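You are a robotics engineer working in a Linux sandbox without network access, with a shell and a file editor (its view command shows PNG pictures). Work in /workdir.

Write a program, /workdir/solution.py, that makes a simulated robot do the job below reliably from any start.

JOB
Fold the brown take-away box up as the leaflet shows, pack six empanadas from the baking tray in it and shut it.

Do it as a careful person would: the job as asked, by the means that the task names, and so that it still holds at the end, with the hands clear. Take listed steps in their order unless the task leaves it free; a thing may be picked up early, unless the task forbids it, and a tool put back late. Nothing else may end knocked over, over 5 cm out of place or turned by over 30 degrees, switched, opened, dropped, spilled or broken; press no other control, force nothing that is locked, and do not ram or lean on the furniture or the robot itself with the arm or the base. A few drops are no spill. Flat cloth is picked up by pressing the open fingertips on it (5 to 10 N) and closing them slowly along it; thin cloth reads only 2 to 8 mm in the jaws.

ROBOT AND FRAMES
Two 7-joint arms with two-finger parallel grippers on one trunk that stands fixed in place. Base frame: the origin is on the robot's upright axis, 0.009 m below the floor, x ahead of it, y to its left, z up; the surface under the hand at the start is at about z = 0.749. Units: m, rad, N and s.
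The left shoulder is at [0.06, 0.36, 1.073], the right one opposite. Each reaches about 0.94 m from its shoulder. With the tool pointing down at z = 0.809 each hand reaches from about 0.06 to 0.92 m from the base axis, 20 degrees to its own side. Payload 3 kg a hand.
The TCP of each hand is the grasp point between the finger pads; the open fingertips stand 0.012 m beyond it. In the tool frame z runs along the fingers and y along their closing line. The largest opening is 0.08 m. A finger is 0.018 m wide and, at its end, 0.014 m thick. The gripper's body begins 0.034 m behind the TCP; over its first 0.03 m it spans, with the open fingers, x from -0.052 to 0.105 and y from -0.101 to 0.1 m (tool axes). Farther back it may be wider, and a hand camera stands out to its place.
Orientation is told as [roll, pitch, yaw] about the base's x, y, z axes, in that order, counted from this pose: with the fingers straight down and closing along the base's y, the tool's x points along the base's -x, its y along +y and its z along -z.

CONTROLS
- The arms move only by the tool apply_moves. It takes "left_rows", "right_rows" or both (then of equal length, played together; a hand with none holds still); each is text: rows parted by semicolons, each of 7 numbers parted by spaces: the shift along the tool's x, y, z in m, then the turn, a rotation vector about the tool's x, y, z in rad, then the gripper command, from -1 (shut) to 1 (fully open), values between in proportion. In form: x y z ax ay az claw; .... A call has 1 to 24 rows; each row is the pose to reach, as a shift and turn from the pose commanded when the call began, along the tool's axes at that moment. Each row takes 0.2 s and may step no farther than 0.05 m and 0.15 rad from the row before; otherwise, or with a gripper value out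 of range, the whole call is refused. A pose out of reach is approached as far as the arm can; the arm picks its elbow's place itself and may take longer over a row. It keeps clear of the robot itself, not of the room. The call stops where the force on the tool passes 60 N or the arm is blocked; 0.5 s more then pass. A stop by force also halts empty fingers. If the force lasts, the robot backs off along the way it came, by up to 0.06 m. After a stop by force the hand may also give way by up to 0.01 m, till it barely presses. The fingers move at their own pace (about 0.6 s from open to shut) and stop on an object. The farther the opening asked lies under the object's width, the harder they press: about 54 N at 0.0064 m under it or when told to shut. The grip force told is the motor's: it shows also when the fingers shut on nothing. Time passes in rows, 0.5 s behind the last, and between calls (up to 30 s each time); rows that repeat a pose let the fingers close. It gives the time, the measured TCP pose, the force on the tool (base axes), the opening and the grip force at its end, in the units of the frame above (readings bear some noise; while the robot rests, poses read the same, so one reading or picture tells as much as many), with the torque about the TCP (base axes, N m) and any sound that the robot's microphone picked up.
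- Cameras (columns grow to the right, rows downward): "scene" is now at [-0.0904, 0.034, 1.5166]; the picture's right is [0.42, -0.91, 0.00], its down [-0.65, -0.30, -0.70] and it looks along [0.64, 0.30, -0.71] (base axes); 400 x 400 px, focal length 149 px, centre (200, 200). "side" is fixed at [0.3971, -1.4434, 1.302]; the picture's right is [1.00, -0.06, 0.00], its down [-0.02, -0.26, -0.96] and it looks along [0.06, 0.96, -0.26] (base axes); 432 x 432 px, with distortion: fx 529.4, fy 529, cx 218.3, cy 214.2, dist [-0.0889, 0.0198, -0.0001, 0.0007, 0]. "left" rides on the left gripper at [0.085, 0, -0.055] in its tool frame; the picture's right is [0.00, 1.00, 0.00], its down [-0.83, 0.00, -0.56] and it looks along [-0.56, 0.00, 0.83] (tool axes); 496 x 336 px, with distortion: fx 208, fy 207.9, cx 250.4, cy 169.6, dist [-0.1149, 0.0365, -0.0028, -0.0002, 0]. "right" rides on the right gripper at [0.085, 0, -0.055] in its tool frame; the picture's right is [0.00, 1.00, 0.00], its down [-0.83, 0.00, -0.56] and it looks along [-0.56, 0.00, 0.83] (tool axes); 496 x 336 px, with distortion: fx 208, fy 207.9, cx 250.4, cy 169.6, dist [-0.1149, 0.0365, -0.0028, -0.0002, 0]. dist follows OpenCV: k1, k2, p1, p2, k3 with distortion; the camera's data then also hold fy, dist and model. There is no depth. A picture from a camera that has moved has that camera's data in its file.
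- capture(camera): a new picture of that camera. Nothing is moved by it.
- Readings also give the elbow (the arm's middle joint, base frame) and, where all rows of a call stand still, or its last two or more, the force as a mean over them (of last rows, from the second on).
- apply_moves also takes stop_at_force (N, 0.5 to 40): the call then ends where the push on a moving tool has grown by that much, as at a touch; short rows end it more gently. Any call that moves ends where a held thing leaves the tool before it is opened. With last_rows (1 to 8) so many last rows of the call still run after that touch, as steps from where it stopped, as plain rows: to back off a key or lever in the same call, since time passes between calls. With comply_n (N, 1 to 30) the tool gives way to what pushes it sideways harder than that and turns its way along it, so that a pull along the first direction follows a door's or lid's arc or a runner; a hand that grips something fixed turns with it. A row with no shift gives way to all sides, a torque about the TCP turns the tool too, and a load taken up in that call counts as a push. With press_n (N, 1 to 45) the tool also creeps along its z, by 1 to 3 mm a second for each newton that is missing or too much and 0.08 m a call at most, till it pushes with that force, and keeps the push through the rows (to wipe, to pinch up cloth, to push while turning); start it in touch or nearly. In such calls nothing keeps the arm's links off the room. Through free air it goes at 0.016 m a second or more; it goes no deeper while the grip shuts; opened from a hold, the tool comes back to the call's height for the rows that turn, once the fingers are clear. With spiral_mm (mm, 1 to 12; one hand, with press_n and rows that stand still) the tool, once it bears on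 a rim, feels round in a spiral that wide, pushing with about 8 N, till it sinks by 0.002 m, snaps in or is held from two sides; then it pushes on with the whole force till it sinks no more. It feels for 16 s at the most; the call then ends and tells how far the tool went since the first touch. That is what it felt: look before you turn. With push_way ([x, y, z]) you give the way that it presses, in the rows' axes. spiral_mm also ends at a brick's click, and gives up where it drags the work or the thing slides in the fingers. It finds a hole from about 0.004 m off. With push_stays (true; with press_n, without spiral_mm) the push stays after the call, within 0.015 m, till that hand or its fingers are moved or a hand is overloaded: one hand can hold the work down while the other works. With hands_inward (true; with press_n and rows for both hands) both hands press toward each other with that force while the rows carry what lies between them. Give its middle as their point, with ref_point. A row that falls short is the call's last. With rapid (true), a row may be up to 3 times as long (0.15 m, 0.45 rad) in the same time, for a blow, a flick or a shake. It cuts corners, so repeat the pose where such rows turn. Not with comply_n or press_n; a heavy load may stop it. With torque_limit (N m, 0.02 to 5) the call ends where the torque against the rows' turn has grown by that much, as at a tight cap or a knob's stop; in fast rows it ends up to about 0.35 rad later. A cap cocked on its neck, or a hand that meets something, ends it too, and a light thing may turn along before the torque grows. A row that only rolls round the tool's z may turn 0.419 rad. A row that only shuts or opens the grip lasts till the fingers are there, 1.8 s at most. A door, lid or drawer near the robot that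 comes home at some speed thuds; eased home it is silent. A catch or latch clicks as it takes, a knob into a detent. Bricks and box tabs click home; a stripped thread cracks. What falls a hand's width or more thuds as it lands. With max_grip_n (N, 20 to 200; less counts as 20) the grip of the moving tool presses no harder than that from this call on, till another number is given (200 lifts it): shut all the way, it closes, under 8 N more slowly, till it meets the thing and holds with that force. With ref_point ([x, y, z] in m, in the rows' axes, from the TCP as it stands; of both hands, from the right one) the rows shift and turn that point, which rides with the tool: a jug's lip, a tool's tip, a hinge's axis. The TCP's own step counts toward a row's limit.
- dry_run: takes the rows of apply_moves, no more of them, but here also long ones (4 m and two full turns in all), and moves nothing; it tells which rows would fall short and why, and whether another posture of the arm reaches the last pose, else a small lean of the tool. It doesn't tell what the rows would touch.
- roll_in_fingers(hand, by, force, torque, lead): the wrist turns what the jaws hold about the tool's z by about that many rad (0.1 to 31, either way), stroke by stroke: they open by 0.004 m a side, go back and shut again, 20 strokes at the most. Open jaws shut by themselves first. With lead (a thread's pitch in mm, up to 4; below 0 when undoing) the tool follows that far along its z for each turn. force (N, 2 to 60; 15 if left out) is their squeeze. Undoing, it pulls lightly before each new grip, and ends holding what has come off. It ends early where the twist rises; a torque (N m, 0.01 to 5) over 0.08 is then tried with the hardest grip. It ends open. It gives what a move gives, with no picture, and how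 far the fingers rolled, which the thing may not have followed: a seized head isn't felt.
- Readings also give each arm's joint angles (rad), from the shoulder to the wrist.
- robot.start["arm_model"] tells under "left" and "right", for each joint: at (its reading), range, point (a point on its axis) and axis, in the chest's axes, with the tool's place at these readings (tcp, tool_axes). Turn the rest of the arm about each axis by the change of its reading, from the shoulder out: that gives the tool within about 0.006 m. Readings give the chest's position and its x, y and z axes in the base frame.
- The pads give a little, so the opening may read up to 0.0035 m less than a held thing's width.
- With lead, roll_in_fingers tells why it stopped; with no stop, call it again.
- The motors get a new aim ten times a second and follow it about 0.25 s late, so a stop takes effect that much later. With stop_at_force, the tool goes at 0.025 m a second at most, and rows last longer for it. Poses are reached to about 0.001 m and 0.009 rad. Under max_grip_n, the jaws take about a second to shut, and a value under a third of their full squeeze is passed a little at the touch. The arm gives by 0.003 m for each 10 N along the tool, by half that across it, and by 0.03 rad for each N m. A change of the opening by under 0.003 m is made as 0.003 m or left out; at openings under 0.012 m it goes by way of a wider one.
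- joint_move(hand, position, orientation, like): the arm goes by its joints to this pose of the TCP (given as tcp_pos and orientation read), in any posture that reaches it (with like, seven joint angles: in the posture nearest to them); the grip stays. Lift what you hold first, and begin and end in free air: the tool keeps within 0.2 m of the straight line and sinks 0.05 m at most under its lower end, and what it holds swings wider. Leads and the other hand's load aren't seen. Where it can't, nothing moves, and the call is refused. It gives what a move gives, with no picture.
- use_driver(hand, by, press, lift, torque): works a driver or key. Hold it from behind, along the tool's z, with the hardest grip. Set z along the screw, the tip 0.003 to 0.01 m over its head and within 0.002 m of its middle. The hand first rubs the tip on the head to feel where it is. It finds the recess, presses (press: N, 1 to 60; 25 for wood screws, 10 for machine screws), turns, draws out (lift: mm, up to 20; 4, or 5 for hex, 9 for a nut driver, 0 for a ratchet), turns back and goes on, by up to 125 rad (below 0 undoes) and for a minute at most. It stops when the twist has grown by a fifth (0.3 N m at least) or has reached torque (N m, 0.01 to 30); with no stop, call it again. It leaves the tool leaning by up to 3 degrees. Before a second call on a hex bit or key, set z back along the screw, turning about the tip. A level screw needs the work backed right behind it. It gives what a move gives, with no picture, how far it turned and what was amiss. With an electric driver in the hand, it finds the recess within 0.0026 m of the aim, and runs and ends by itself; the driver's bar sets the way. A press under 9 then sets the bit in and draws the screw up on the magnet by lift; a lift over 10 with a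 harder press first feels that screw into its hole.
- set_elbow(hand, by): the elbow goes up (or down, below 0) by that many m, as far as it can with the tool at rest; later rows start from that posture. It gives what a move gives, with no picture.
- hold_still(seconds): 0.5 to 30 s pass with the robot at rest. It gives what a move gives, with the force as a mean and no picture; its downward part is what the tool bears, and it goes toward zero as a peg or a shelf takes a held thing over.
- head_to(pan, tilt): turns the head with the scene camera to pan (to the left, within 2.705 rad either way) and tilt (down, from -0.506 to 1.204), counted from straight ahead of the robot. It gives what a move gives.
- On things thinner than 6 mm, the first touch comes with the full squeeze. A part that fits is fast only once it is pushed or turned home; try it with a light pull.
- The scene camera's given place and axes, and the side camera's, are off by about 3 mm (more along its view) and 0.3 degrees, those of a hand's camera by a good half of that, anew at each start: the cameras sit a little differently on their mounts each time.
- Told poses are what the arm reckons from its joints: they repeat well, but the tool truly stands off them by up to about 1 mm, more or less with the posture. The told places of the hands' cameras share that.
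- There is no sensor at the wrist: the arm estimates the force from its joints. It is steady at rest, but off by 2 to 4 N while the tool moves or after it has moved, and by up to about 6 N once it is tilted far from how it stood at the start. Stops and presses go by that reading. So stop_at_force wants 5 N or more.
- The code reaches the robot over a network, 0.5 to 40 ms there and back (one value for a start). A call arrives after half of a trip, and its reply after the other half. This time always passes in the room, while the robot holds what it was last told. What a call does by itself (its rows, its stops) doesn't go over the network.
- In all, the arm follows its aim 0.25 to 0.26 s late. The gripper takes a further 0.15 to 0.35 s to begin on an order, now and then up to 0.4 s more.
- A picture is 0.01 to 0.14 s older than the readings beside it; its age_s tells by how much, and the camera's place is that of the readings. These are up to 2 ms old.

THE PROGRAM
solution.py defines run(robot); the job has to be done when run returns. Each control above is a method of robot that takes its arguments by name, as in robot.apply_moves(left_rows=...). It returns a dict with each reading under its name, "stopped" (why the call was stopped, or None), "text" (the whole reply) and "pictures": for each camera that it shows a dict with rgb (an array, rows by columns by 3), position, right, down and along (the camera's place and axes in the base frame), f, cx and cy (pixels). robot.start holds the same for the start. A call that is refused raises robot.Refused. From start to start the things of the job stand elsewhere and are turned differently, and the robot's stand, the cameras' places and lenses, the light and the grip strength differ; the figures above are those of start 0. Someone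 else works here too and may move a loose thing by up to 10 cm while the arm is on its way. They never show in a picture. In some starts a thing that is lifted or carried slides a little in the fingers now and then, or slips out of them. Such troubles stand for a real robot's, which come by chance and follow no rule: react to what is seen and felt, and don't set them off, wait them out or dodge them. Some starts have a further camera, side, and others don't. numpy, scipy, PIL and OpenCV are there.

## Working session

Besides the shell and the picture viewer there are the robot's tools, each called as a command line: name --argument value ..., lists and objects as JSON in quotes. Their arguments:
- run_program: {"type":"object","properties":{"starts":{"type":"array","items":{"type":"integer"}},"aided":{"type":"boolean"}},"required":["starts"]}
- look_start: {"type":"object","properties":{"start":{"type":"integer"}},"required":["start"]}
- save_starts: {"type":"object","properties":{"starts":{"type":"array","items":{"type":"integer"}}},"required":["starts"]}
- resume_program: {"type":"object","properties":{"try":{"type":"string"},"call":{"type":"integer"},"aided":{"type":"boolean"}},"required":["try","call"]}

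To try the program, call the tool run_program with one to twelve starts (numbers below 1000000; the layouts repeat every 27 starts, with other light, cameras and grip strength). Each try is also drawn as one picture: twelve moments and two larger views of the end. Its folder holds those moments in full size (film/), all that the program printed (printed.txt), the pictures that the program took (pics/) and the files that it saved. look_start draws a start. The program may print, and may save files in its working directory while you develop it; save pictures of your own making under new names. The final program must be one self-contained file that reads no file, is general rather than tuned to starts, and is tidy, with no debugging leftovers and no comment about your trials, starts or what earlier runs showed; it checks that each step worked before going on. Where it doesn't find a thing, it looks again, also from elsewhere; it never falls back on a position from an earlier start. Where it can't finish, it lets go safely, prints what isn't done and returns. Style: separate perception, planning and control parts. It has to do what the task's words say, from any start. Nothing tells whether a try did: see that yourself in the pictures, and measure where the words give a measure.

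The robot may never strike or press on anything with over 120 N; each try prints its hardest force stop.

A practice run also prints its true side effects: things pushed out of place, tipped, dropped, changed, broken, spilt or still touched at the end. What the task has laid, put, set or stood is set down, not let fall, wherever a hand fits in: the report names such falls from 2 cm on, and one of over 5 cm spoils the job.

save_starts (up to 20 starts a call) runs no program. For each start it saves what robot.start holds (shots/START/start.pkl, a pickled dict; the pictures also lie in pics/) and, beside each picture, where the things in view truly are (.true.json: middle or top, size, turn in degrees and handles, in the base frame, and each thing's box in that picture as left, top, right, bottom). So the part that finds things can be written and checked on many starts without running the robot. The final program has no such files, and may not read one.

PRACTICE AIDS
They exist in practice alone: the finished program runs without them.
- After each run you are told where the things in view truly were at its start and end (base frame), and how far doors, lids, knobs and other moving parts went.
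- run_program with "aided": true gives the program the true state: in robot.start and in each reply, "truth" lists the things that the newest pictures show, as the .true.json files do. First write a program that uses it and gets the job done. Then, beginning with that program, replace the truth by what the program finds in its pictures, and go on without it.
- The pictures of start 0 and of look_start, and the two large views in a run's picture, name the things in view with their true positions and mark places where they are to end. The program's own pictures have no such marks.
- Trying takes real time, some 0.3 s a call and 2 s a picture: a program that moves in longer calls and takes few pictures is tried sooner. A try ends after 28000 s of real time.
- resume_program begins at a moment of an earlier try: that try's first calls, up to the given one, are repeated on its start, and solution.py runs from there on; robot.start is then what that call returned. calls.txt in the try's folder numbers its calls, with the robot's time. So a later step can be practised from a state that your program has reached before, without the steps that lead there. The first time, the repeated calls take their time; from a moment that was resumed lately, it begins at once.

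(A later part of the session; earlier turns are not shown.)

```bash
cd /workdir && cat src/s3_planning.py src/s4_arms.py
```

```text
# ======================================================================
# Planning
# ======================================================================

REACH = 0.775       # of the wrist from its shoulder, with a little to spare
WRIST = 0.207       # the wrist behind the TCP
HOLD_Y = 0.185      # where a hand holds the blank down, on the lid or the front wall

# What a step needs round the box, as points of the box's frame: table under the fingers,
# room for the hand's body, and places to reach with the front (1) or back (-1) hand or either (0).
Needs = namedtuple('Needs', 'table body reach')


def step_needs():
    needs = {
        'front': Needs([(0, 0.245), (0, -HOLD_Y)], [(0.03, 0.29), (-0.03, 0.29)],
                       [(0, 0.05, 1), (0, -HOLD_Y, -1)]),
        'flap': Needs([(0, -0.43)], [(0, -0.47)], [(0, -0.25, -1), (0, -0.37, -1)]),
        'pack': Needs([(0, -0.26)], [], [(0.045, -0.04, 0), (-0.045, -0.04, 0)]),
        'lid': Needs([(0, -0.36)], [(0.19, 0), (-0.19, 0), (0.11, -0.5), (-0.11, -0.5)],
                     [(0, 0.08, -1), (0, -0.52, -1), (0, 0.2, 1)]),
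    }
    for sx in (-1, 1):
        needs['side', sx] = Needs([(sx * 0.18, 0)], [(sx * 0.212, 0.03), (sx * 0.212, -0.03)], [(sx * 0.125, 0, 0)])
        needs['wing', sx] = Needs([(sx * 0.168, -0.275)], [(sx * 0.2, -0.245), (sx * 0.2, -0.305)],
                                  [(sx * 0.112, -0.275, -1)])
        for sy in (-1, 1):
            needs['ear', sx, sy] = Needs([(0, -sy * HOLD_Y)], [(sx * 0.185, sy * 0.15)],
                                         [(sx * 0.095, sy * 0.15, sy), (sx * 0.105, sy * 0.075, sy),
                                          (0, -sy * HOLD_Y, -sy)])
    return needs


NEEDS = step_needs()


class Planner:
    """Chooses the hand for each step and the place on the table where the box is worked on."""

    def __init__(self, start, box):
        chest, axes = np.array(start['chest position']), np.array(start['chest axes'])
        self.shoulders = {hand: chest + np.array(start['arm_model'][hand]['point'][0]) @ axes for hand in HANDS}
        front = 'left' if box.axes[1, 1] > 0 else 'right'
        self.hand_at = {1: front, -1: OTHER[front]}
        self.room = None

    def stretch(self, hand, points):
        return np.linalg.norm(np.asarray(points)[..., :2] - self.shoulders[hand][:2], axis=-1)

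    def nearer_hand(self, point):
        return min(HANDS, key=lambda hand: self.stretch(hand, point))

    def wrist_yaw(self, hand, point, yaw):
        """A yaw, counted in whole turns so that it lies nearest to the middle of the wrist's range."""
        middle = heading(point - self.shoulders[hand]) + (45 if hand == 'right' else -45)
        return middle + wrap(yaw - middle), abs(wrap(yaw - middle))

    def survey_pose(self, hand, box):
        """A pose from which a hand's camera overlooks its end of the box and the table's edge."""
        yaw = heading(box.origin)
        spot = box.origin + about_z(yaw) @ vec(-0.24, 0.17 if hand == 'left' else -0.23, 0.31)
        out = (spot - self.shoulders[hand]) * (1, 1, 0)
        return Pose(spot + out * max(0.0, 0.33 / np.linalg.norm(out) - 1), about_z(yaw) @ DOWN, OPEN)

    def rest_pose(self, hand, box):
        """A pose out of the other arm's way and clear of the wall."""
        outward = 1 if hand == 'left' else -1
        for angle in range(25, -61, -5):
            spot = self.shoulders[hand] + about_z(outward * angle) @ vec(0.36, 0, 0)
            if self.room.from_wall(spot) > 0.19:
                break
        return Pose(vec(*spot[:2], box['z'] + 0.27), about_z(outward * (angle - 40)) @ DOWN, OPEN)

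    def shortfall(self, step, places, spare):
        """By how much the needs of a step are missed with the box at each of places (x, y, yaw)."""
        def at(x, y):
            c, s = cos(places[:, 2]), sin(places[:, 2])
            return places[:, :2] + np.stack([c * x - s * y, s * x + c * y], 1)

        room, needs = self.room, NEEDS[step]
        margins = []
        for point in needs.table:
            margins += [room.on_table(at(*point)), room.from_tray(at(*point)), room.from_tall(at(*point))]
        margins += [room.from_tall(at(*point)) for point in needs.body]
        for x, y, end in needs.reach:
            hands = [self.hand_at[end]] if end else HANDS
            margins.append(REACH - np.min([self.stretch(hand, at(x, y)) for hand in hands], 0))
        return np.maximum(spare - np.array(margins), 0).sum(0)

    def crowding(self, box, places):
        """How far the box, as it is folded now, would run into things or off the table at each place."""
        outline = cv2.convexHull(box.from_base(np.vstack([p for p, _ in rims(box).values()]))[:, :2].astype(np.float32))
        worst = np.zeros(len(places))
        c, s = cos(places[:, 2]), sin(places[:, 2])
        for x, y in along_outline(cv2.approxPolyDP(outline, 0.003, True)[:, 0], 0.04):
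            point = places[:, :2] + np.stack([c * x - s * y, s * x + c * y], 1)
            worst = np.max([worst, 0.008 - self.room.from_tray(point), 0.008 - self.room.from_tall(point),
                            -0.09 - self.room.on_table(point)], 0)
        return np.maximum(worst, 0.11 - self.room.on_table(places))

    def work_place(self, box, steps):
        """Where to slide the box for the first of the steps that are left, or None if it can stay."""
        now = vec(box['x'], box['y'], box['yaw'])
        if self.shortfall(steps[0], now[None], 0.004)[0] == 0:
            return None
        best = now
        for shift, angle in ((0.02, 4.0), (0.004, 1.0)):
            counts = np.mgrid[-9:10, -9:10, -10:11].reshape(3, -1).T
            places = best + counts * (shift, shift, angle)
            cost = (20 * self.crowding(box, places) + 10 * self.shortfall(steps[0], places, 0.012)
                    + sum(self.shortfall(step, places, 0.016) for step in steps)
                    + 0.1 * np.linalg.norm((places - now) * (1, 1, 0.004), axis=1))
            best = places[np.argmin(cost)]
        if np.linalg.norm((best - now) * (1, 1, 0.004)) < 0.008:
            return None
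        return box.changed(dict(zip(('x', 'y', 'yaw'), best)))


# ======================================================================
# Control: the arms
# ======================================================================

HOVER = 0.15    # height of the TCP over the table at which a hand travels and looks


class Arms:
    """Moves the hands through poses of the base frame and keeps the last readings."""

    def __init__(self, robot):
        self.robot = robot
        self.readings = robot.start
        self.clicks = 0
        self.aim = {hand: self.pose(hand) for hand in HANDS}
        self.idle_force = {hand: np.zeros(3) for hand in HANDS}

    def pose(self, hand):
        axes = Rotation.from_euler('xyz', self.readings[hand + '_orientation']).as_matrix() @ DOWN
        return Pose(np.array(self.readings[hand + '_tcp_pos']), axes, self.readings[hand + '_width'])

    def force(self, hand):
        return np.array(self.readings[hand + '_wrist_force']) - self.idle_force[hand]

    def grip(self, hand):
        return self.readings[hand + '_grip_force']

    def aim_here(self, hand):
        self.aim[hand] = self.pose(hand)._replace(width=self.aim[hand].width)

    def settle(self, hand):
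        """In free air: counts further moves from the measured pose, and forces from the present one."""
        self.aim_here(hand)
        self.idle_force[hand] += self.force(hand)

    def wait(self, seconds):
        self.take(self.robot.hold_still(seconds=seconds))

    def take(self, reply):
        self.readings = reply
        self.clicks += sum(line.count('click') for line in reply['text'].splitlines() if 'heard' in line)

    def rows_through(self, hand, poses, step, swing):
        rows, last = [], self.aim[hand]
        for pose in poses:
            pose = Pose(*(old if new is None else new for old, new in zip(last, pose)))
            shift, twist = pose.pos - last.pos, Rotation.from_matrix(last.axes.T @ pose.axes).as_rotvec()
            count = max(1, int(np.ceil(max(np.linalg.norm(shift) / step, np.linalg.norm(twist) / swing))))
            rows += [Pose(last.pos + shift * k / count,
                          last.axes @ Rotation.from_rotvec(twist * k / count).as_matrix(), pose.width)
                     for k in range(1, count + 1)]
            last = pose
        return rows

    def move(self, hand, poses, step=0.045, swing=0.14, **options):
        """Goes through the poses; it gives False where stop_at_force ended the move early."""
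        rows = self.rows_through(hand, poses, step, swing)
        while rows:
            aim, batch = self.aim[hand], rows[:24]
            text = ';'.join(' '.join('%.5f' % value for value in (
                *(row.pos - aim.pos) @ aim.axes, *Rotation.from_matrix(aim.axes.T @ row.axes).as_rotvec(),
                np.clip(2 * row.width / OPEN - 1, -1, 1))) for row in batch)
            self.take(self.robot.apply_moves(**{hand + '_rows': text}, **options))
            self.aim[hand] = batch[-1]
            stopped = self.readings['stopped'] or ''
            if 'out of reach' in self.readings['text']:
                self.aim_here(hand)
                raise Trouble('the %s hand fell short of its aim' % hand)
            if not stopped:
                rows = rows[24:]
                continue
            self.aim_here(hand)
            if 'as much as was asked' in stopped:
                return False
            if 'left the tool' not in stopped:
                raise Trouble(stopped)
            row = re.search(r'row (\d+)', stopped)
            rows = self.rows_through(hand, rows[max(0, int(row.group(1)) - 1) if row else 0:], step * 1.05, swing)
        return True


class Bench:
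    """The robot at the table: what it knows of the box, and moves in the box's frame."""

    def __init__(self, robot):
        self.robot = robot
        self.arms = Arms(robot)
        self.eyes = Eyes(robot, self.arms)
        self.box = self.planner = None
        self.resting = set()

    def survey(self):
        """Finds the blank, the table's height and edges, the tray and what else stands about."""
        for _ in range(3):
            first = [self.eyes.view(camera) for camera in (*HANDS, 'scene')]
            self.box = find_blank(first, TABLE_GUESS)
            self.planner = Planner(self.robot.start, self.box)
            for hand in ('right', 'left'):
                self.travel(hand, self.planner.survey_pose(hand, self.box))
            views = [self.eyes.view(hand) for hand in HANDS]
            self.box, agreement = fit_box(find_blank(views, TABLE_GUESS), views,
                                          {**POSE_SPREADS, 'z': 0.02, 'scale': 0.02})
            if agreement > AGREED:
                self.planner.room = Room(views + [view for view in first[:2] if likeness(self.box, [view]) >= 0],
                                         self.box)
                return
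        raise Trouble('the flat box is not found')

    def look(self, hands, unsure=None):
        """Finds the box afresh from where the hands are, or else from over the table's edge."""
        box, agreement = track_box(self.box, [self.eyes.view(hand) for hand in hands], unsure or {})
        if agreement < AGREED:
            self.travel(hands[0], self.planner.survey_pose(hands[0], self.box))
            box, agreement = track_box(self.box, [self.eyes.view(hand) for hand in HANDS], unsure or {})
        if agreement < AGREED - 0.15:
            raise Trouble('the box is lost from sight')
        self.box = box

    def in_base(self, pose):
        return Pose(None if pose.pos is None else self.box.to_base(pose.pos),
                    None if pose.axes is None else self.box.axes @ pose.axes, pose.width)

    def in_box(self, pose):
        return Pose(self.box.from_base(pose.pos), self.box.axes.T @ pose.axes, pose.width)

    def go(self, hand, *poses, **options):
        return self.arms.move(hand, [self.in_base(pose) for pose in poses], **options)

    def upright(self, hand, point, yaw):
        """Axes in the box's frame with the fingers down at this yaw, or half a turn on if that is easier."""
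        place = self.box.to_base(point)
        return about_z(min(yaw, yaw + 180, key=lambda option: self.planner.wrist_yaw(
            hand, place, option + self.box['yaw'])[1])) @ DOWN

    def travel(self, hand, goal, **options):
        """Rises, then crosses to a pose of the base frame in free air, turning the wrist the way it can."""
        self.resting.discard(hand)
        here = self.arms.aim[hand]
        top = vec(*here.pos[:2], max(here.pos[2], min(goal.pos[2], self.box['z'] + HOVER)))
        yaws = [self.planner.wrist_yaw(hand, pose.pos, heading(pose.axes[:, 1]) - 90)[0] for pose in (here, goal)]
        poses = [Pose(top), goal]
        if abs(yaws[1] - yaws[0]) > 120:
            poses.insert(1, Pose((top + goal.pos) / 2, about_z(np.mean(yaws)) @ DOWN))
        self.arms.move(hand, poses, **options)
        self.arms.settle(hand)

    def hover(self, hand, point, axes, width=OPEN, height=HOVER):
        self.travel(hand, self.in_base(Pose(vec(*point[:2], height), axes, width)))

    def rest(self, hand):
        if hand not in self.resting:
            self.travel(hand, self.planner.rest_pose(hand, self.box))
            self.resting.add(hand)

    def let_go(self, hand):
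        """Takes the load off a hand, opens it and lifts it clear."""
        here = self.arms.pose(hand)
        eased = here.pos + (0, 0, 0.003)
        top = vec(*here.pos[:2], max(eased[2], self.box['z'] + HOVER))
        self.arms.move(hand, [Pose(eased, here.axes)] * 3 + [Pose(width=OPEN)] * 5 + [Pose(top)], 0.02)
        self.arms.settle(hand)
```

```bash
cd /workdir && cat src/s5_fold.py src/s8_job.py src/x.py src/dev.py tools/build.py tools/l.sh tools/f.sh
```

```text
# ======================================================================
# Control: folding
# ======================================================================

GIVE = 2300.0   # newtons with which a hand presses for each metre that its aim lies deeper


def fingertips_at(point, axes, width=None):
    return Pose(np.asarray(point, float) - axes[:, 2] * TIP, axes, width)


def hold_down(bench, hand, y, force):
    """Presses the open fingertips on the flat card at y, the hand's camera toward the box's floor."""
    axes = about_z(-90 * np.sign(y)) @ DOWN
    bench.hover(hand, (0, y), axes)
    bench.look([hand])
    bench.go(hand, Pose(vec(0, y, HOVER), axes), fingertips_at((0, y, CARD + 0.007), axes), step=0.03)
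    bench.go(hand, fingertips_at((0, y, CARD - force / GIVE), axes), step=0.003)


def pinch(bench, hand):
    """Shuts the jaws gently on a piece of card, and checks that it is between them."""
    bench.go(hand, Pose(width=0.0), max_grip_n=20)
    if not 0.001 < bench.arms.pose(hand).width < 0.012:
        raise Trouble('the jaws missed the card')


def slide_box(bench, goal):
    """Takes the box by a side that stands up and slides it over the table."""
    planner = bench.planner
    spots = [vec(sx * (SIDE_X + 0.04 * cos(bench.box['side', sx])), 0, 0.028)
             for sx in (-1, 1) if bench.box['side', sx] > 60]
    hand, spot = min(((hand, spot) for hand in HANDS for spot in spots), key=lambda option: max(
        planner.stretch(option[0], box.to_base(option[1])) for box in (bench.box, goal)))
    axes = bench.upright(hand, spot, 90)
    bench.rest(OTHER[hand])
    bench.hover(hand, spot, axes)
    bench.look([hand])
    bench.go(hand, Pose(vec(*spot[:2], HOVER), axes, 0.05), fingertips_at(spot, axes), step=0.03)
    pinch(bench, hand)
    bench.box = bench.box.changed({name: goal[name] for name in POSE_SPREADS})
    bench.go(hand, fingertips_at(spot, axes), step=0.008, swing=0.03)
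    bench.go(hand, Pose(width=OPEN))
    bench.hover(hand, spot, axes)
    bench.look([hand])


class Crease:
    """Folds a flap up between the jaws of one hand.

    The inner finger stands on the card beside the crease and the hand rocks about it,
    while the outer finger lifts the flap's edge and then pushes the flap over.
    """

    def __init__(self, bench, name, length):
        self.bench, self.arms, self.name, self.length = bench, bench.arms, name, length
        self.hinge = vec(*PANELS[name].hinge, CARD)
        self.outward = vec(*PANELS[name].outward, 0)
        self.hand = bench.planner.nearer_hand(bench.box.to_base(self.hinge))
        self.upright = bench.upright(self.hand, self.hinge, heading(self.outward) + 90)
        self.inner = np.sign(self.upright[:, 1] @ -self.outward)
        self.pivot = self.tilt = self.depth = 0.0
        self.width = OPEN

    def pose(self, lift=None):
        axes = turn(np.cross(self.outward, (0, 0, 1)), self.tilt) @ self.upright
        corner = self.hinge - self.outward * self.pivot + (0, 0, -self.depth if lift is None else lift)
        return Pose(corner - axes @ vec(0, self.inner * (self.width / 2 + FINGER), TIP), axes, self.width)

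    def measured_tilt(self):
        return np.degrees(np.arcsin(-self.inner * self.arms.pose(self.hand).axes[2, 1]))

    def keep_pressing(self, force):
        self.depth += np.clip((force - self.arms.force(self.hand)[2]) * 0.0002, -0.0015, 0.002)

    def angle(self):
        """Looks at how far the flap stands up."""
        self.bench.rest(OTHER[self.hand])
        self.bench.hover(self.hand, self.hinge, self.upright)
        self.bench.look([self.hand], {self.name: (0, 110)})
        return max(self.bench.box[self.name], 0.0)

    def stand(self, force):
        self.width, self.depth = OPEN - 0.001, force / GIVE
        self.bench.go(self.hand, self.pose(HOVER - TIP), self.pose(0.06), self.pose(0.006), step=0.03, max_grip_n=200)
        self.bench.go(self.hand, self.pose(), step=0.003)

    def squeeze(self):
        self.width = self.arms.pose(self.hand).width - 0.0032
        self.bench.go(self.hand, *[self.pose()] * 3)

    def leave(self):
        pos, axes, width = self.pose(0.002)
        self.bench.go(self.hand, *[Pose(pos, axes, width)] * 3, *[Pose(pos + (0, 0, 0.002), axes, OPEN)] * 3,
                      Pose(pos + (0, 0, 0.01) + self.outward * 0.01), Pose(pos + (0, 0, 0.08) + self.outward * 0.02))

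    def lift_edge(self, angle):
        """Squeezes the flap's edge against the outer pad and rocks the hand, so that the edge comes along."""
        bench, hand, force = self.bench, self.hand, K['force']
        flat = self.length * sin(angle) < 0.005
        self.pivot = OPEN - 0.005 - self.length * cos(angle) + FINGER
        self.tilt = -2.0 if flat else 2.0
        self.stand(force)
        if flat:
            level = self.measured_tilt()
            for lean in (1.5,) + (0.5,) * 7:
                self.tilt += lean
                self.keep_pressing(force)
                bench.go(hand, self.pose())
                if self.measured_tilt() - level > 0.2:
                    break
            self.tilt -= self.measured_tilt() - level + K['back']
            bench.go(hand, self.pose())
        for _ in range(8):
            self.squeeze()
            if self.arms.grip(hand) > (12.5 if flat else 8):
                break
        while self.tilt < 33 and self.arms.grip(hand) > 2:
            self.tilt += K['first'] if self.tilt < 2 else 3
            self.keep_pressing(force)
            bench.go(hand, self.pose())
            for _ in range(2):
                if self.arms.grip(hand) < 10:
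                    self.squeeze()
        if self.arms.grip(hand) > 2:
            self.arms.wait(3)
        self.leave()

    def push_over(self, angle, farthest):
        """Shuts the jaws round the raised flap till it leans in by so much that it springs back upright."""
        bench, hand, length, force = self.bench, self.hand, self.length, 28.0
        first = np.clip(np.degrees(np.arcsin((length * sin(angle) - 0.028) / 0.094)), 0, 20)
        self.tilt = first
        self.pivot = min(0.05 + FINGER, (OPEN - 0.006 + FINGER - length * cos(angle - first)) / cos(first))
        self.stand(force)
        path, width = [], self.width
        for fold in np.arange(angle, farthest + 0.01, 0.5):
            tilt = np.clip(0.6 * (fold - 70), first, 25)
            on_pad = (self.pivot * sin(tilt) + (PAD if fold - tilt < 90 else 0.001)) / sin(fold - tilt)
            wanted = (self.pivot * cos(tilt) + min(length, on_pad) * cos(fold - tilt)
                      + (on_pad < length) * CARD / 2 / sin(fold - tilt) - FINGER - 0.001)
            while width - wanted > (0.0036 if fold < farthest - 0.5 else 0.0015):
                width -= 0.0036
                path.append((tilt, width, fold))
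        for k in range(0, len(path), 3):
            bench.go(hand, *[self.pose() for self.tilt, self.width, _ in path[k:k + 3] for _ in range(2)])
            self.keep_pressing(force)
        self.arms.wait(5)
        self.depth /= 2
        bench.go(hand, *[self.pose() for self.tilt, self.width, _ in
                         [point for point in reversed(path) if point[2] > 0.68 * (farthest - 13) - 10]])
        self.leave()

    def fold(self, enough, farthest):
        """Works on the flap till it stays up by at least enough."""
        for _ in range(10):
            angle = self.angle()
            if angle >= enough:
                return
            try:
                if self.length * sin(angle) < 0.023:
                    self.lift_edge(angle)
                else:
                    self.push_over(angle, farthest)
                    farthest = min(farthest + 4, 165)
            except Trouble:
                self.bench.let_go(self.hand)
        raise Trouble('a flap does not stay up')


def fold_ear(bench, hand, sx, sy):
    """Turns an ear in round the end of its side, and squeezes the two together so that it stays."""
    axes = about_z(-90 * sy) @ DOWN

    def at(outer, beyond, width=0.079, z=0.025):
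        """The outer finger so far inside the side's crease, both so far beyond the side's end."""
        return fingertips_at((sx * (SIDE_X - outer - width / 2), sy * (EAR_Y + beyond), z), axes, width)

    astride = at(-0.028, 0.045, z=0.014)
    bench.hover(hand, astride.pos, axes)
    bench.look([hand])
    bench.go(hand, Pose(vec(*astride.pos[:2], HOVER), axes), astride, step=0.03, max_grip_n=200)
    bench.go(hand, at(0, 0.045, z=0.014), at(0.022, 0.035, z=0.016), *[at(0.036, 0.01, z=0.018)] * 6, step=0.006)
    bench.go(hand, at(0.036, 0.062), at(-0.02, 0.062, 0.052), step=0.02)
    bench.go(hand, at(-0.02, 0.012, 0.052), at(-0.02, 0.008, 0.046), at(-0.02, -0.028, 0.046),
             *[at(-0.011, -0.028, 0.034)] * 2, *[at(-0.003, -0.028, 0.0223)] * 22, step=0.006)
    bench.go(hand, *[at(-0.016, -0.028, 0.042)] * 3, at(-0.016, 0.022, 0.042), step=0.006)
    bench.go(hand, at(-0.016, 0.022, 0.042, HOVER - TIP))


def fold_ears(bench, sy):
    """Folds both ears of one end in while the other hand holds the blank."""
    hand, holder = bench.planner.hand_at[sy], bench.planner.hand_at[-sy]
    bench.hover(hand, (0, sy * HOLD_Y), about_z(-90 * sy) @ DOWN)
    hold_down(bench, holder, -sy * HOLD_Y, 26.0)
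    for sx in (-1, 1):
        fold_ear(bench, hand, sx, sy)
        bench.box = bench.box.changed({('ear', sx, sy): 90.0})
    bench.hover(hand, (0, sy * HOLD_Y), about_z(-90 * sy) @ DOWN)
    bench.look([hand], {('ear', sx, sy): (0, 120) for sx in (-1, 1)})
    bench.let_go(holder)


def raise_front_wall(bench, hand, upright):
    """Takes the upturned inner wall and swings the front wall up with it."""
    def at(angle, width, radius=0.055):
        axes = about_x(0.15 * angle) @ upright
        crease = vec(0, FRONT_Y + radius * cos(angle), CARD / 2 + radius * sin(angle))
        return Pose(crease - axes[:, 2] * 0.034, axes, width)

    flat = at(0, 0.07, INNER_Y - FRONT_Y)
    bench.hover(hand, flat.pos, upright)
    bench.look([hand])
    bench.go(hand, Pose(vec(*flat.pos[:2], HOVER), upright), flat, step=0.03)
    pinch(bench, hand)
    bench.go(hand, *[at(angle, 0) for angle in (*range(10, 81, 10), 88)], step=0.008)
    bench.arms.wait(4)
    eased = at(50, 0.04, 0.057)
    bench.go(hand, at(70, 0, 0.057), eased._replace(width=0), step=0.008)
    bench.go(hand, eased)
    bench.go(hand, Pose(eased.pos - eased.axes[:, 2] * 0.05), step=0.02)


def astride_front_wall(upright, y, z, lean, width):
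    """The pose with the tip of the outer pad at y, z and the hand leaning out by lean."""
    axes = about_x(-lean) @ upright
    return Pose(vec(0, y, z) - axes @ vec(0, np.sign(upright[1, 1]) * width / 2, TIP), axes, width)


def roll_inner_wall(bench, hand, upright):
    """The outer finger keeps the front wall up while the inner one rolls the inner wall over the ears."""
    def at(z, lean, width, y=0.108):
        return astride_front_wall(upright, y, z, lean, width)

    bench.go(hand, at(0.135, 0, 0.042, 0.21), at(0.045, 35, 0.042, 0.21), step=0.03, max_grip_n=200)
    bench.go(hand, at(0.045, 35, 0.042), at(0.04, 15, 0.042), step=0.006, swing=0.1)
    bench.go(hand, at(0.034, 5, 0.038), *[at(0.03, 0, 0.034)] * 4, *[at(0.024, 0, 0.028)] * 2,
             *[at(0.018, 0, 0.022)] * 4, *[at(0.015, 0, 0.015)] * 3, step=0.006, swing=0.1)
    for force in (20, 45):
        bench.go(hand, *[at(0.014, 0, 0.008)._replace(width=0)] * 6, max_grip_n=force)


def latch_inner_wall(bench, hand, upright):
    """Presses the wall's top down with the hand's body while the jaws guide the tabs to their slots."""
    arms = bench.arms

    def at(z, width):
        return fingertips_at((0, 0.1022, z), upright, width)

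    heard = arms.clicks
    for guide in (0.0081, 0.0076, 0.0086, 0.0081, 0.0072, 0.0078):
        bench.go(hand, *[at(0.011, 0.0115)] * 7, max_grip_n=200)
        bench.go(hand, *[at(0, 0.0115)] * 8, step=0.002)
        bench.go(hand, at(0.009, 0.0115), step=0.003)
        bench.go(hand, *[at(0.009, guide)] * 12)
        for z in np.arange(0.003, -0.013, -0.003):
            bench.go(hand, *[at(z, guide)] * 2, step=0.0015)
            if arms.force(hand)[2] > 38:
                break
        if arms.clicks >= heard + 2:
            break
    bench.go(hand, at(0.011, guide), step=0.004)
    bench.let_go(hand)
    if arms.clicks < heard + 2:
        raise Trouble('the tabs of the front wall did not click home')


def fold_front(bench):
    hand, holder = bench.planner.hand_at[1], bench.planner.hand_at[-1]
    upright = bench.upright(hand, vec(0, FRONT_Y, 0), 0)
    Crease(bench, 'inner', 0.0495).fold(55, 120)
    hold_down(bench, holder, -HOLD_Y, 26.0)
    raise_front_wall(bench, hand, upright)
    roll_inner_wall(bench, hand, upright)
    latch_inner_wall(bench, hand, upright)
    bench.box = bench.box.changed({'front': 90.0, 'top': 88.0, 'inner': 92.0})
    bench.let_go(holder)
    bench.look([hand], {'front': (0, 100), ('side', -1): (60, 100), ('side', 1): (60, 100)})


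def run(robot):
    pass
K=dict(force=30,back=0.7,first=7)
def run(robot):
    b=begin(robot)
    steps=[('side',-1),('side',1),('ear',1,1),('ear',1,-1),'front',('wing',-1),('wing',1),'flap','pack','lid']
    if STATE: steps=steps[steps.index(G['tag']):]
    try:
      for i,st in enumerate(steps):
        mark(b,st)
        g=st!=('side',-1) and b.planner.work_place(b.box,steps[i:])
        if g: slide_box(b,g)
        if st[0]=='side': Crease(b,st,WALL).fold(72,138)
        if st[0]=='wing': Crease(b,st,WING).fold(86,157)
        if st=='flap': Crease(b,st,FLAP).fold(84,157)
        if st[0]=='ear': fold_ears(b,st[2])
        if st=='front': fold_front(b)
        if st=='pack': break
    except Trouble as e: P('END',e)
    mark(b,'end')

# ---------------------------------------------------------------- development only
import pickle, time, sys, traceback
np.set_printoptions(precision=4,suppress=True,linewidth=200)
TN={'right side':('side',-1),'left side':('side',1),'back wall':'back','front wall':'front','wall top':'top','inner wall':'inner','lid':'lid','lid flap':'flap','right lid wing':('wing',-1),'left lid wing':('wing',1),
'right back ear':('ear',-1,-1),'left back ear':('ear',1,-1),'right front ear':('ear',-1,1),'left front ear':('ear',1,1)}
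def SN(n): return n[:3] if isinstance(n,str) else n[0][0].upper()+''.join('-+'[x>0] for x in n[1:])
LOG=open('log.txt','w'); FULL=open('full.txt','w'); NC=[0]; G={'truth':[],'ang':{},'T0':time.time(),'hard':''}
def P(*a):
    for f in (LOG,FULL): print('#%d'%NC[0],*a,file=f,flush=True)
def tstr(all=False):
    b=G.get('bench'); o=[]
    for t in G['truth']:
        if t['name']=='brown take-away box' and b and b.box:
            v='d%s y%.0f%s'%(np.round(b.box.from_base(t['centre'])*1e3-[0,0,1]).astype(int),wrap(t['yaw']+180-b.box['yaw']),' t%d'%t['tilt'] if t['tilt'] else '')
            if all or G.get('v')!=v: o.append(v)
            G['v']=v
        n=TN.get(t['name'][20:])
        if n:
            if abs(G['ang'].get(n,0)-t['now'])>0.6: o.append('%s=%.0f'%(SN(n),t['now'])); G['ang'][n]=t['now']
    return ' '.join(o)
class Count:
    def __init__(s,r): s.r=r; s.start=r.start
    def __getattr__(s,k):
        def f(**kw):
            NC[0]+=1; r=getattr(s.r,k)(**kw); G['truth']=r.get('truth',[]); b=G.get('bench')
            if k=='capture': G['pic']=r['pictures'][kw['camera']]
            if k in('apply_moves','hold_still') and b and b.box:
                h=G['h']='left' if 'left_rows' in kw else 'right' if 'right_rows' in kw else G.get('h','left')
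                fr=[x for x in traceback.extract_stack() if x.name not in('f','move','go','wait','<lambda>','wrapped')][-1]
                A=b.box.axes.T@Rotation.from_euler('xyz',r[h+'_orientation']).as_matrix()@DOWN
                print('#%d %s:%d %s%s t%.1f F%s w%.1f/%.1f g%.0f'%(NC[0],fr.name[:9],fr.lineno,h[0],np.round(b.box.from_base(r[h+'_tcp_pos'])*1e3).astype(int),np.degrees(np.arcsin(A[2,1])),np.round((r[h+'_wrist_force']-b.arms.idle_force[h])@b.box.axes).astype(int),r[h+'_width']*1e3,(float(kw.get(h+'_rows','-1').split()[-1])+1)*40,r[h+'_grip_force']),tstr(),file=FULL,flush=True)
                L=r['text'].split('\n'); hard=' '.join(l for l in L if 'hardest' in l)
                ex=[l[:150] for l in L if any(w in l for w in('heard','out of reach','leant')) or 'stopped' in l and 'as was asked' not in l]+[hard]*(hard!=G['hard']); G['hard']=hard
                if ex: P('!',fr.name,fr.lineno,*[e.replace('(the readings are from after the stop)','').replace('the commanded pose is now the measured one','').replace('the force on the tool','F') for e in ex])
            return r
        return f
def after(cls,name,fn):
    old=getattr(cls,name) if cls else globals()[name]
    def wrapped(*a,**k):
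        try: r=old(*a,**k)
        except Trouble as e: P('TROUBLE in',name,str(e)[:60]); raise
        fn(r,*a,**k); return r
    setattr(cls,name,wrapped) if cls else globals().__setitem__(name,wrapped)
def _view(v,s,cam):
    b=G['bench']; v.n=NC[0]
    pickle.dump(dict(pic={**G['pic'],'rgb':cv2.imencode('.png',G['pic']['rgb'])[1]},cam=cam,position=v.position,white=np.median(s.whites[cam][:4]) if cam in HANDS else None,poses={h:tuple(s.arms.pose(h)) for h in HANDS},truth=G['truth'],box=b.box and b.box.state),open('view%04d.pkl'%NC[0],'wb')); tstr()
after(Eyes,'view',_view)
def _track(r,box,views,unsure): G['ag']=G.get('ag','')+' %.2f'%r[1]
after(None,'track_box',_track)
def _look(r,s,hands=(),unsure=None):
    t=tstr(True)
    P('look%s'%G.pop('ag',''),t,*['%s %.0f(%.0f)'%(SN(n),s.box[n],G['ang'].get(n,0)) for n in PANELS if n in (unsure or {}) or G['truth'] and abs(s.box[n]-G['ang'].get(n,0))>5])
after(Bench,'look',_look)
after(Bench,'survey',lambda r,s:P('survey',s.box.origin,'yaw%.0f scale %.4f'%(s.box['yaw'],s.box['scale']),tstr(True),{h:len(m) for h,m in s.eyes.mounts.items()}))
after(None,'slide_box',lambda r,b,goal:P('slid to',goal.origin[:2],'%.0f'%goal['yaw'],'miss',np.round((b.box.origin-goal.origin)[:2]*1e3),'%.1f'%(b.box['yaw']-goal['yaw'])))
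def mark(b,tag):
    P('==',tag,'t%.0f real%.0f'%(b.arms.readings['time'],time.time()-G['T0']))
    pickle.dump(dict(box=b.box.state,room={**b.planner.room.__dict__,'grid':(b.planner.room.grid.points.mean((0,1)),)},hand_at=b.planner.hand_at,whites=b.eyes.whites,mounts=b.eyes.mounts,aim={h:tuple(p) for h,p in b.arms.aim.items()},idle=b.arms.idle_force,resting=b.resting,shoulders=b.planner.shoulders,tag=tag),open('state%04d.pkl'%NC[0],'wb'))
def begin(robot):
    b=G['bench']=Bench(Count(robot))
    if STATE:
        import zlib,base64
        NC[0],s=pickle.loads(zlib.decompress(base64.b85decode(STATE))); b.box=Box(s['box']); b.planner=Planner.__new__(Planner); b.planner.hand_at=s['hand_at']; b.planner.shoulders=s['shoulders']
        r=b.planner.room=Room.__new__(Room); r.__dict__.update(s['room']); r.grid=Grid(r.grid[0],0.9,0.005)
        for k in ('tray_distance','tall_distance'): setattr(r,k,signed_distance(getattr(r,k),0.005))
        b.eyes.whites,b.eyes.mounts,b.arms.aim,b.arms.idle_force,b.resting=s['whites'],s['mounts'],{h:Pose(*p) for h,p in s['aim'].items()},s['idle'],s['resting']; G['tag']=s['tag']
    else: b.survey()
    return b
"""build.py [experiment.py [run call]] -> solution.py"""
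import sys,glob,pickle,zlib,base64
s=''.join(open(f).read() for f in sorted(glob.glob('/workdir/src/s[0-9]_*.py')))
if len(sys.argv)>1:
    st=None
    if len(sys.argv)>2:
        d=pickle.load(open(glob.glob('/workdir/runs/%03d_*/state%04d.pkl'%(int(sys.argv[2]),int(sys.argv[3])))[0],'rb'))
        for k in ('tray_distance','tall_distance'): d['room'][k]=d['room'][k]<0
        st=base64.b85encode(zlib.compress(pickle.dumps((int(sys.argv[3]),d))))
    s+=open('/workdir/src/dev.py').read()+'STATE=%r\n'%st+open(sys.argv[1]).read()
compile(s,'solution.py','exec'); open('/workdir/solution.py','w').write(s)
#!/bin/bash
# l.sh n : compact logs of the last n runs
for d in $(ls -d /workdir/runs/*|tail -$1); do echo "--- $(basename $d)"; python - $d <<'PY'
import sys,re
o=''
for l in open(sys.argv[1]+'/log.txt'):
    l=l.rstrip(); m=re.match(r'#\d+ look ([\d. ]+?) *(?:d\[ *(-?\d+) +(-?\d+) +(-?\d+)\] y(-?\d+))?(?: ([A-Za-z].*))?$',l)
    if m and min(map(float,m[1].split()))>0.8 and all(abs(int(m[i] or 0))<=3 for i in (2,3,4,5)): o+=' '+m[6]+';' if m[6] else ''
    elif ' == ' in l: o+=' |'+re.sub(r"[ ()']|== | t\d+ real\d+" if 'end' not in l else '== ','',l.replace('== ','').split(' t')[0] if 'end' not in l else l)
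    else: o+='\n'+l[:220]
print(o.strip())
PY
tail -4 $d/printed.txt|cut -c1-200; done
#!/bin/bash
# f.sh run_start from to
awk -F'[# ]' -v a=$2 -v b=$3 '$2>=a&&$2<=b' /workdir/runs/$1/full.txt | grep -v ' ! ' | sed -E 's/ +/ /g; s/\[ /[/g' | cut -c1-${4:-130}
```

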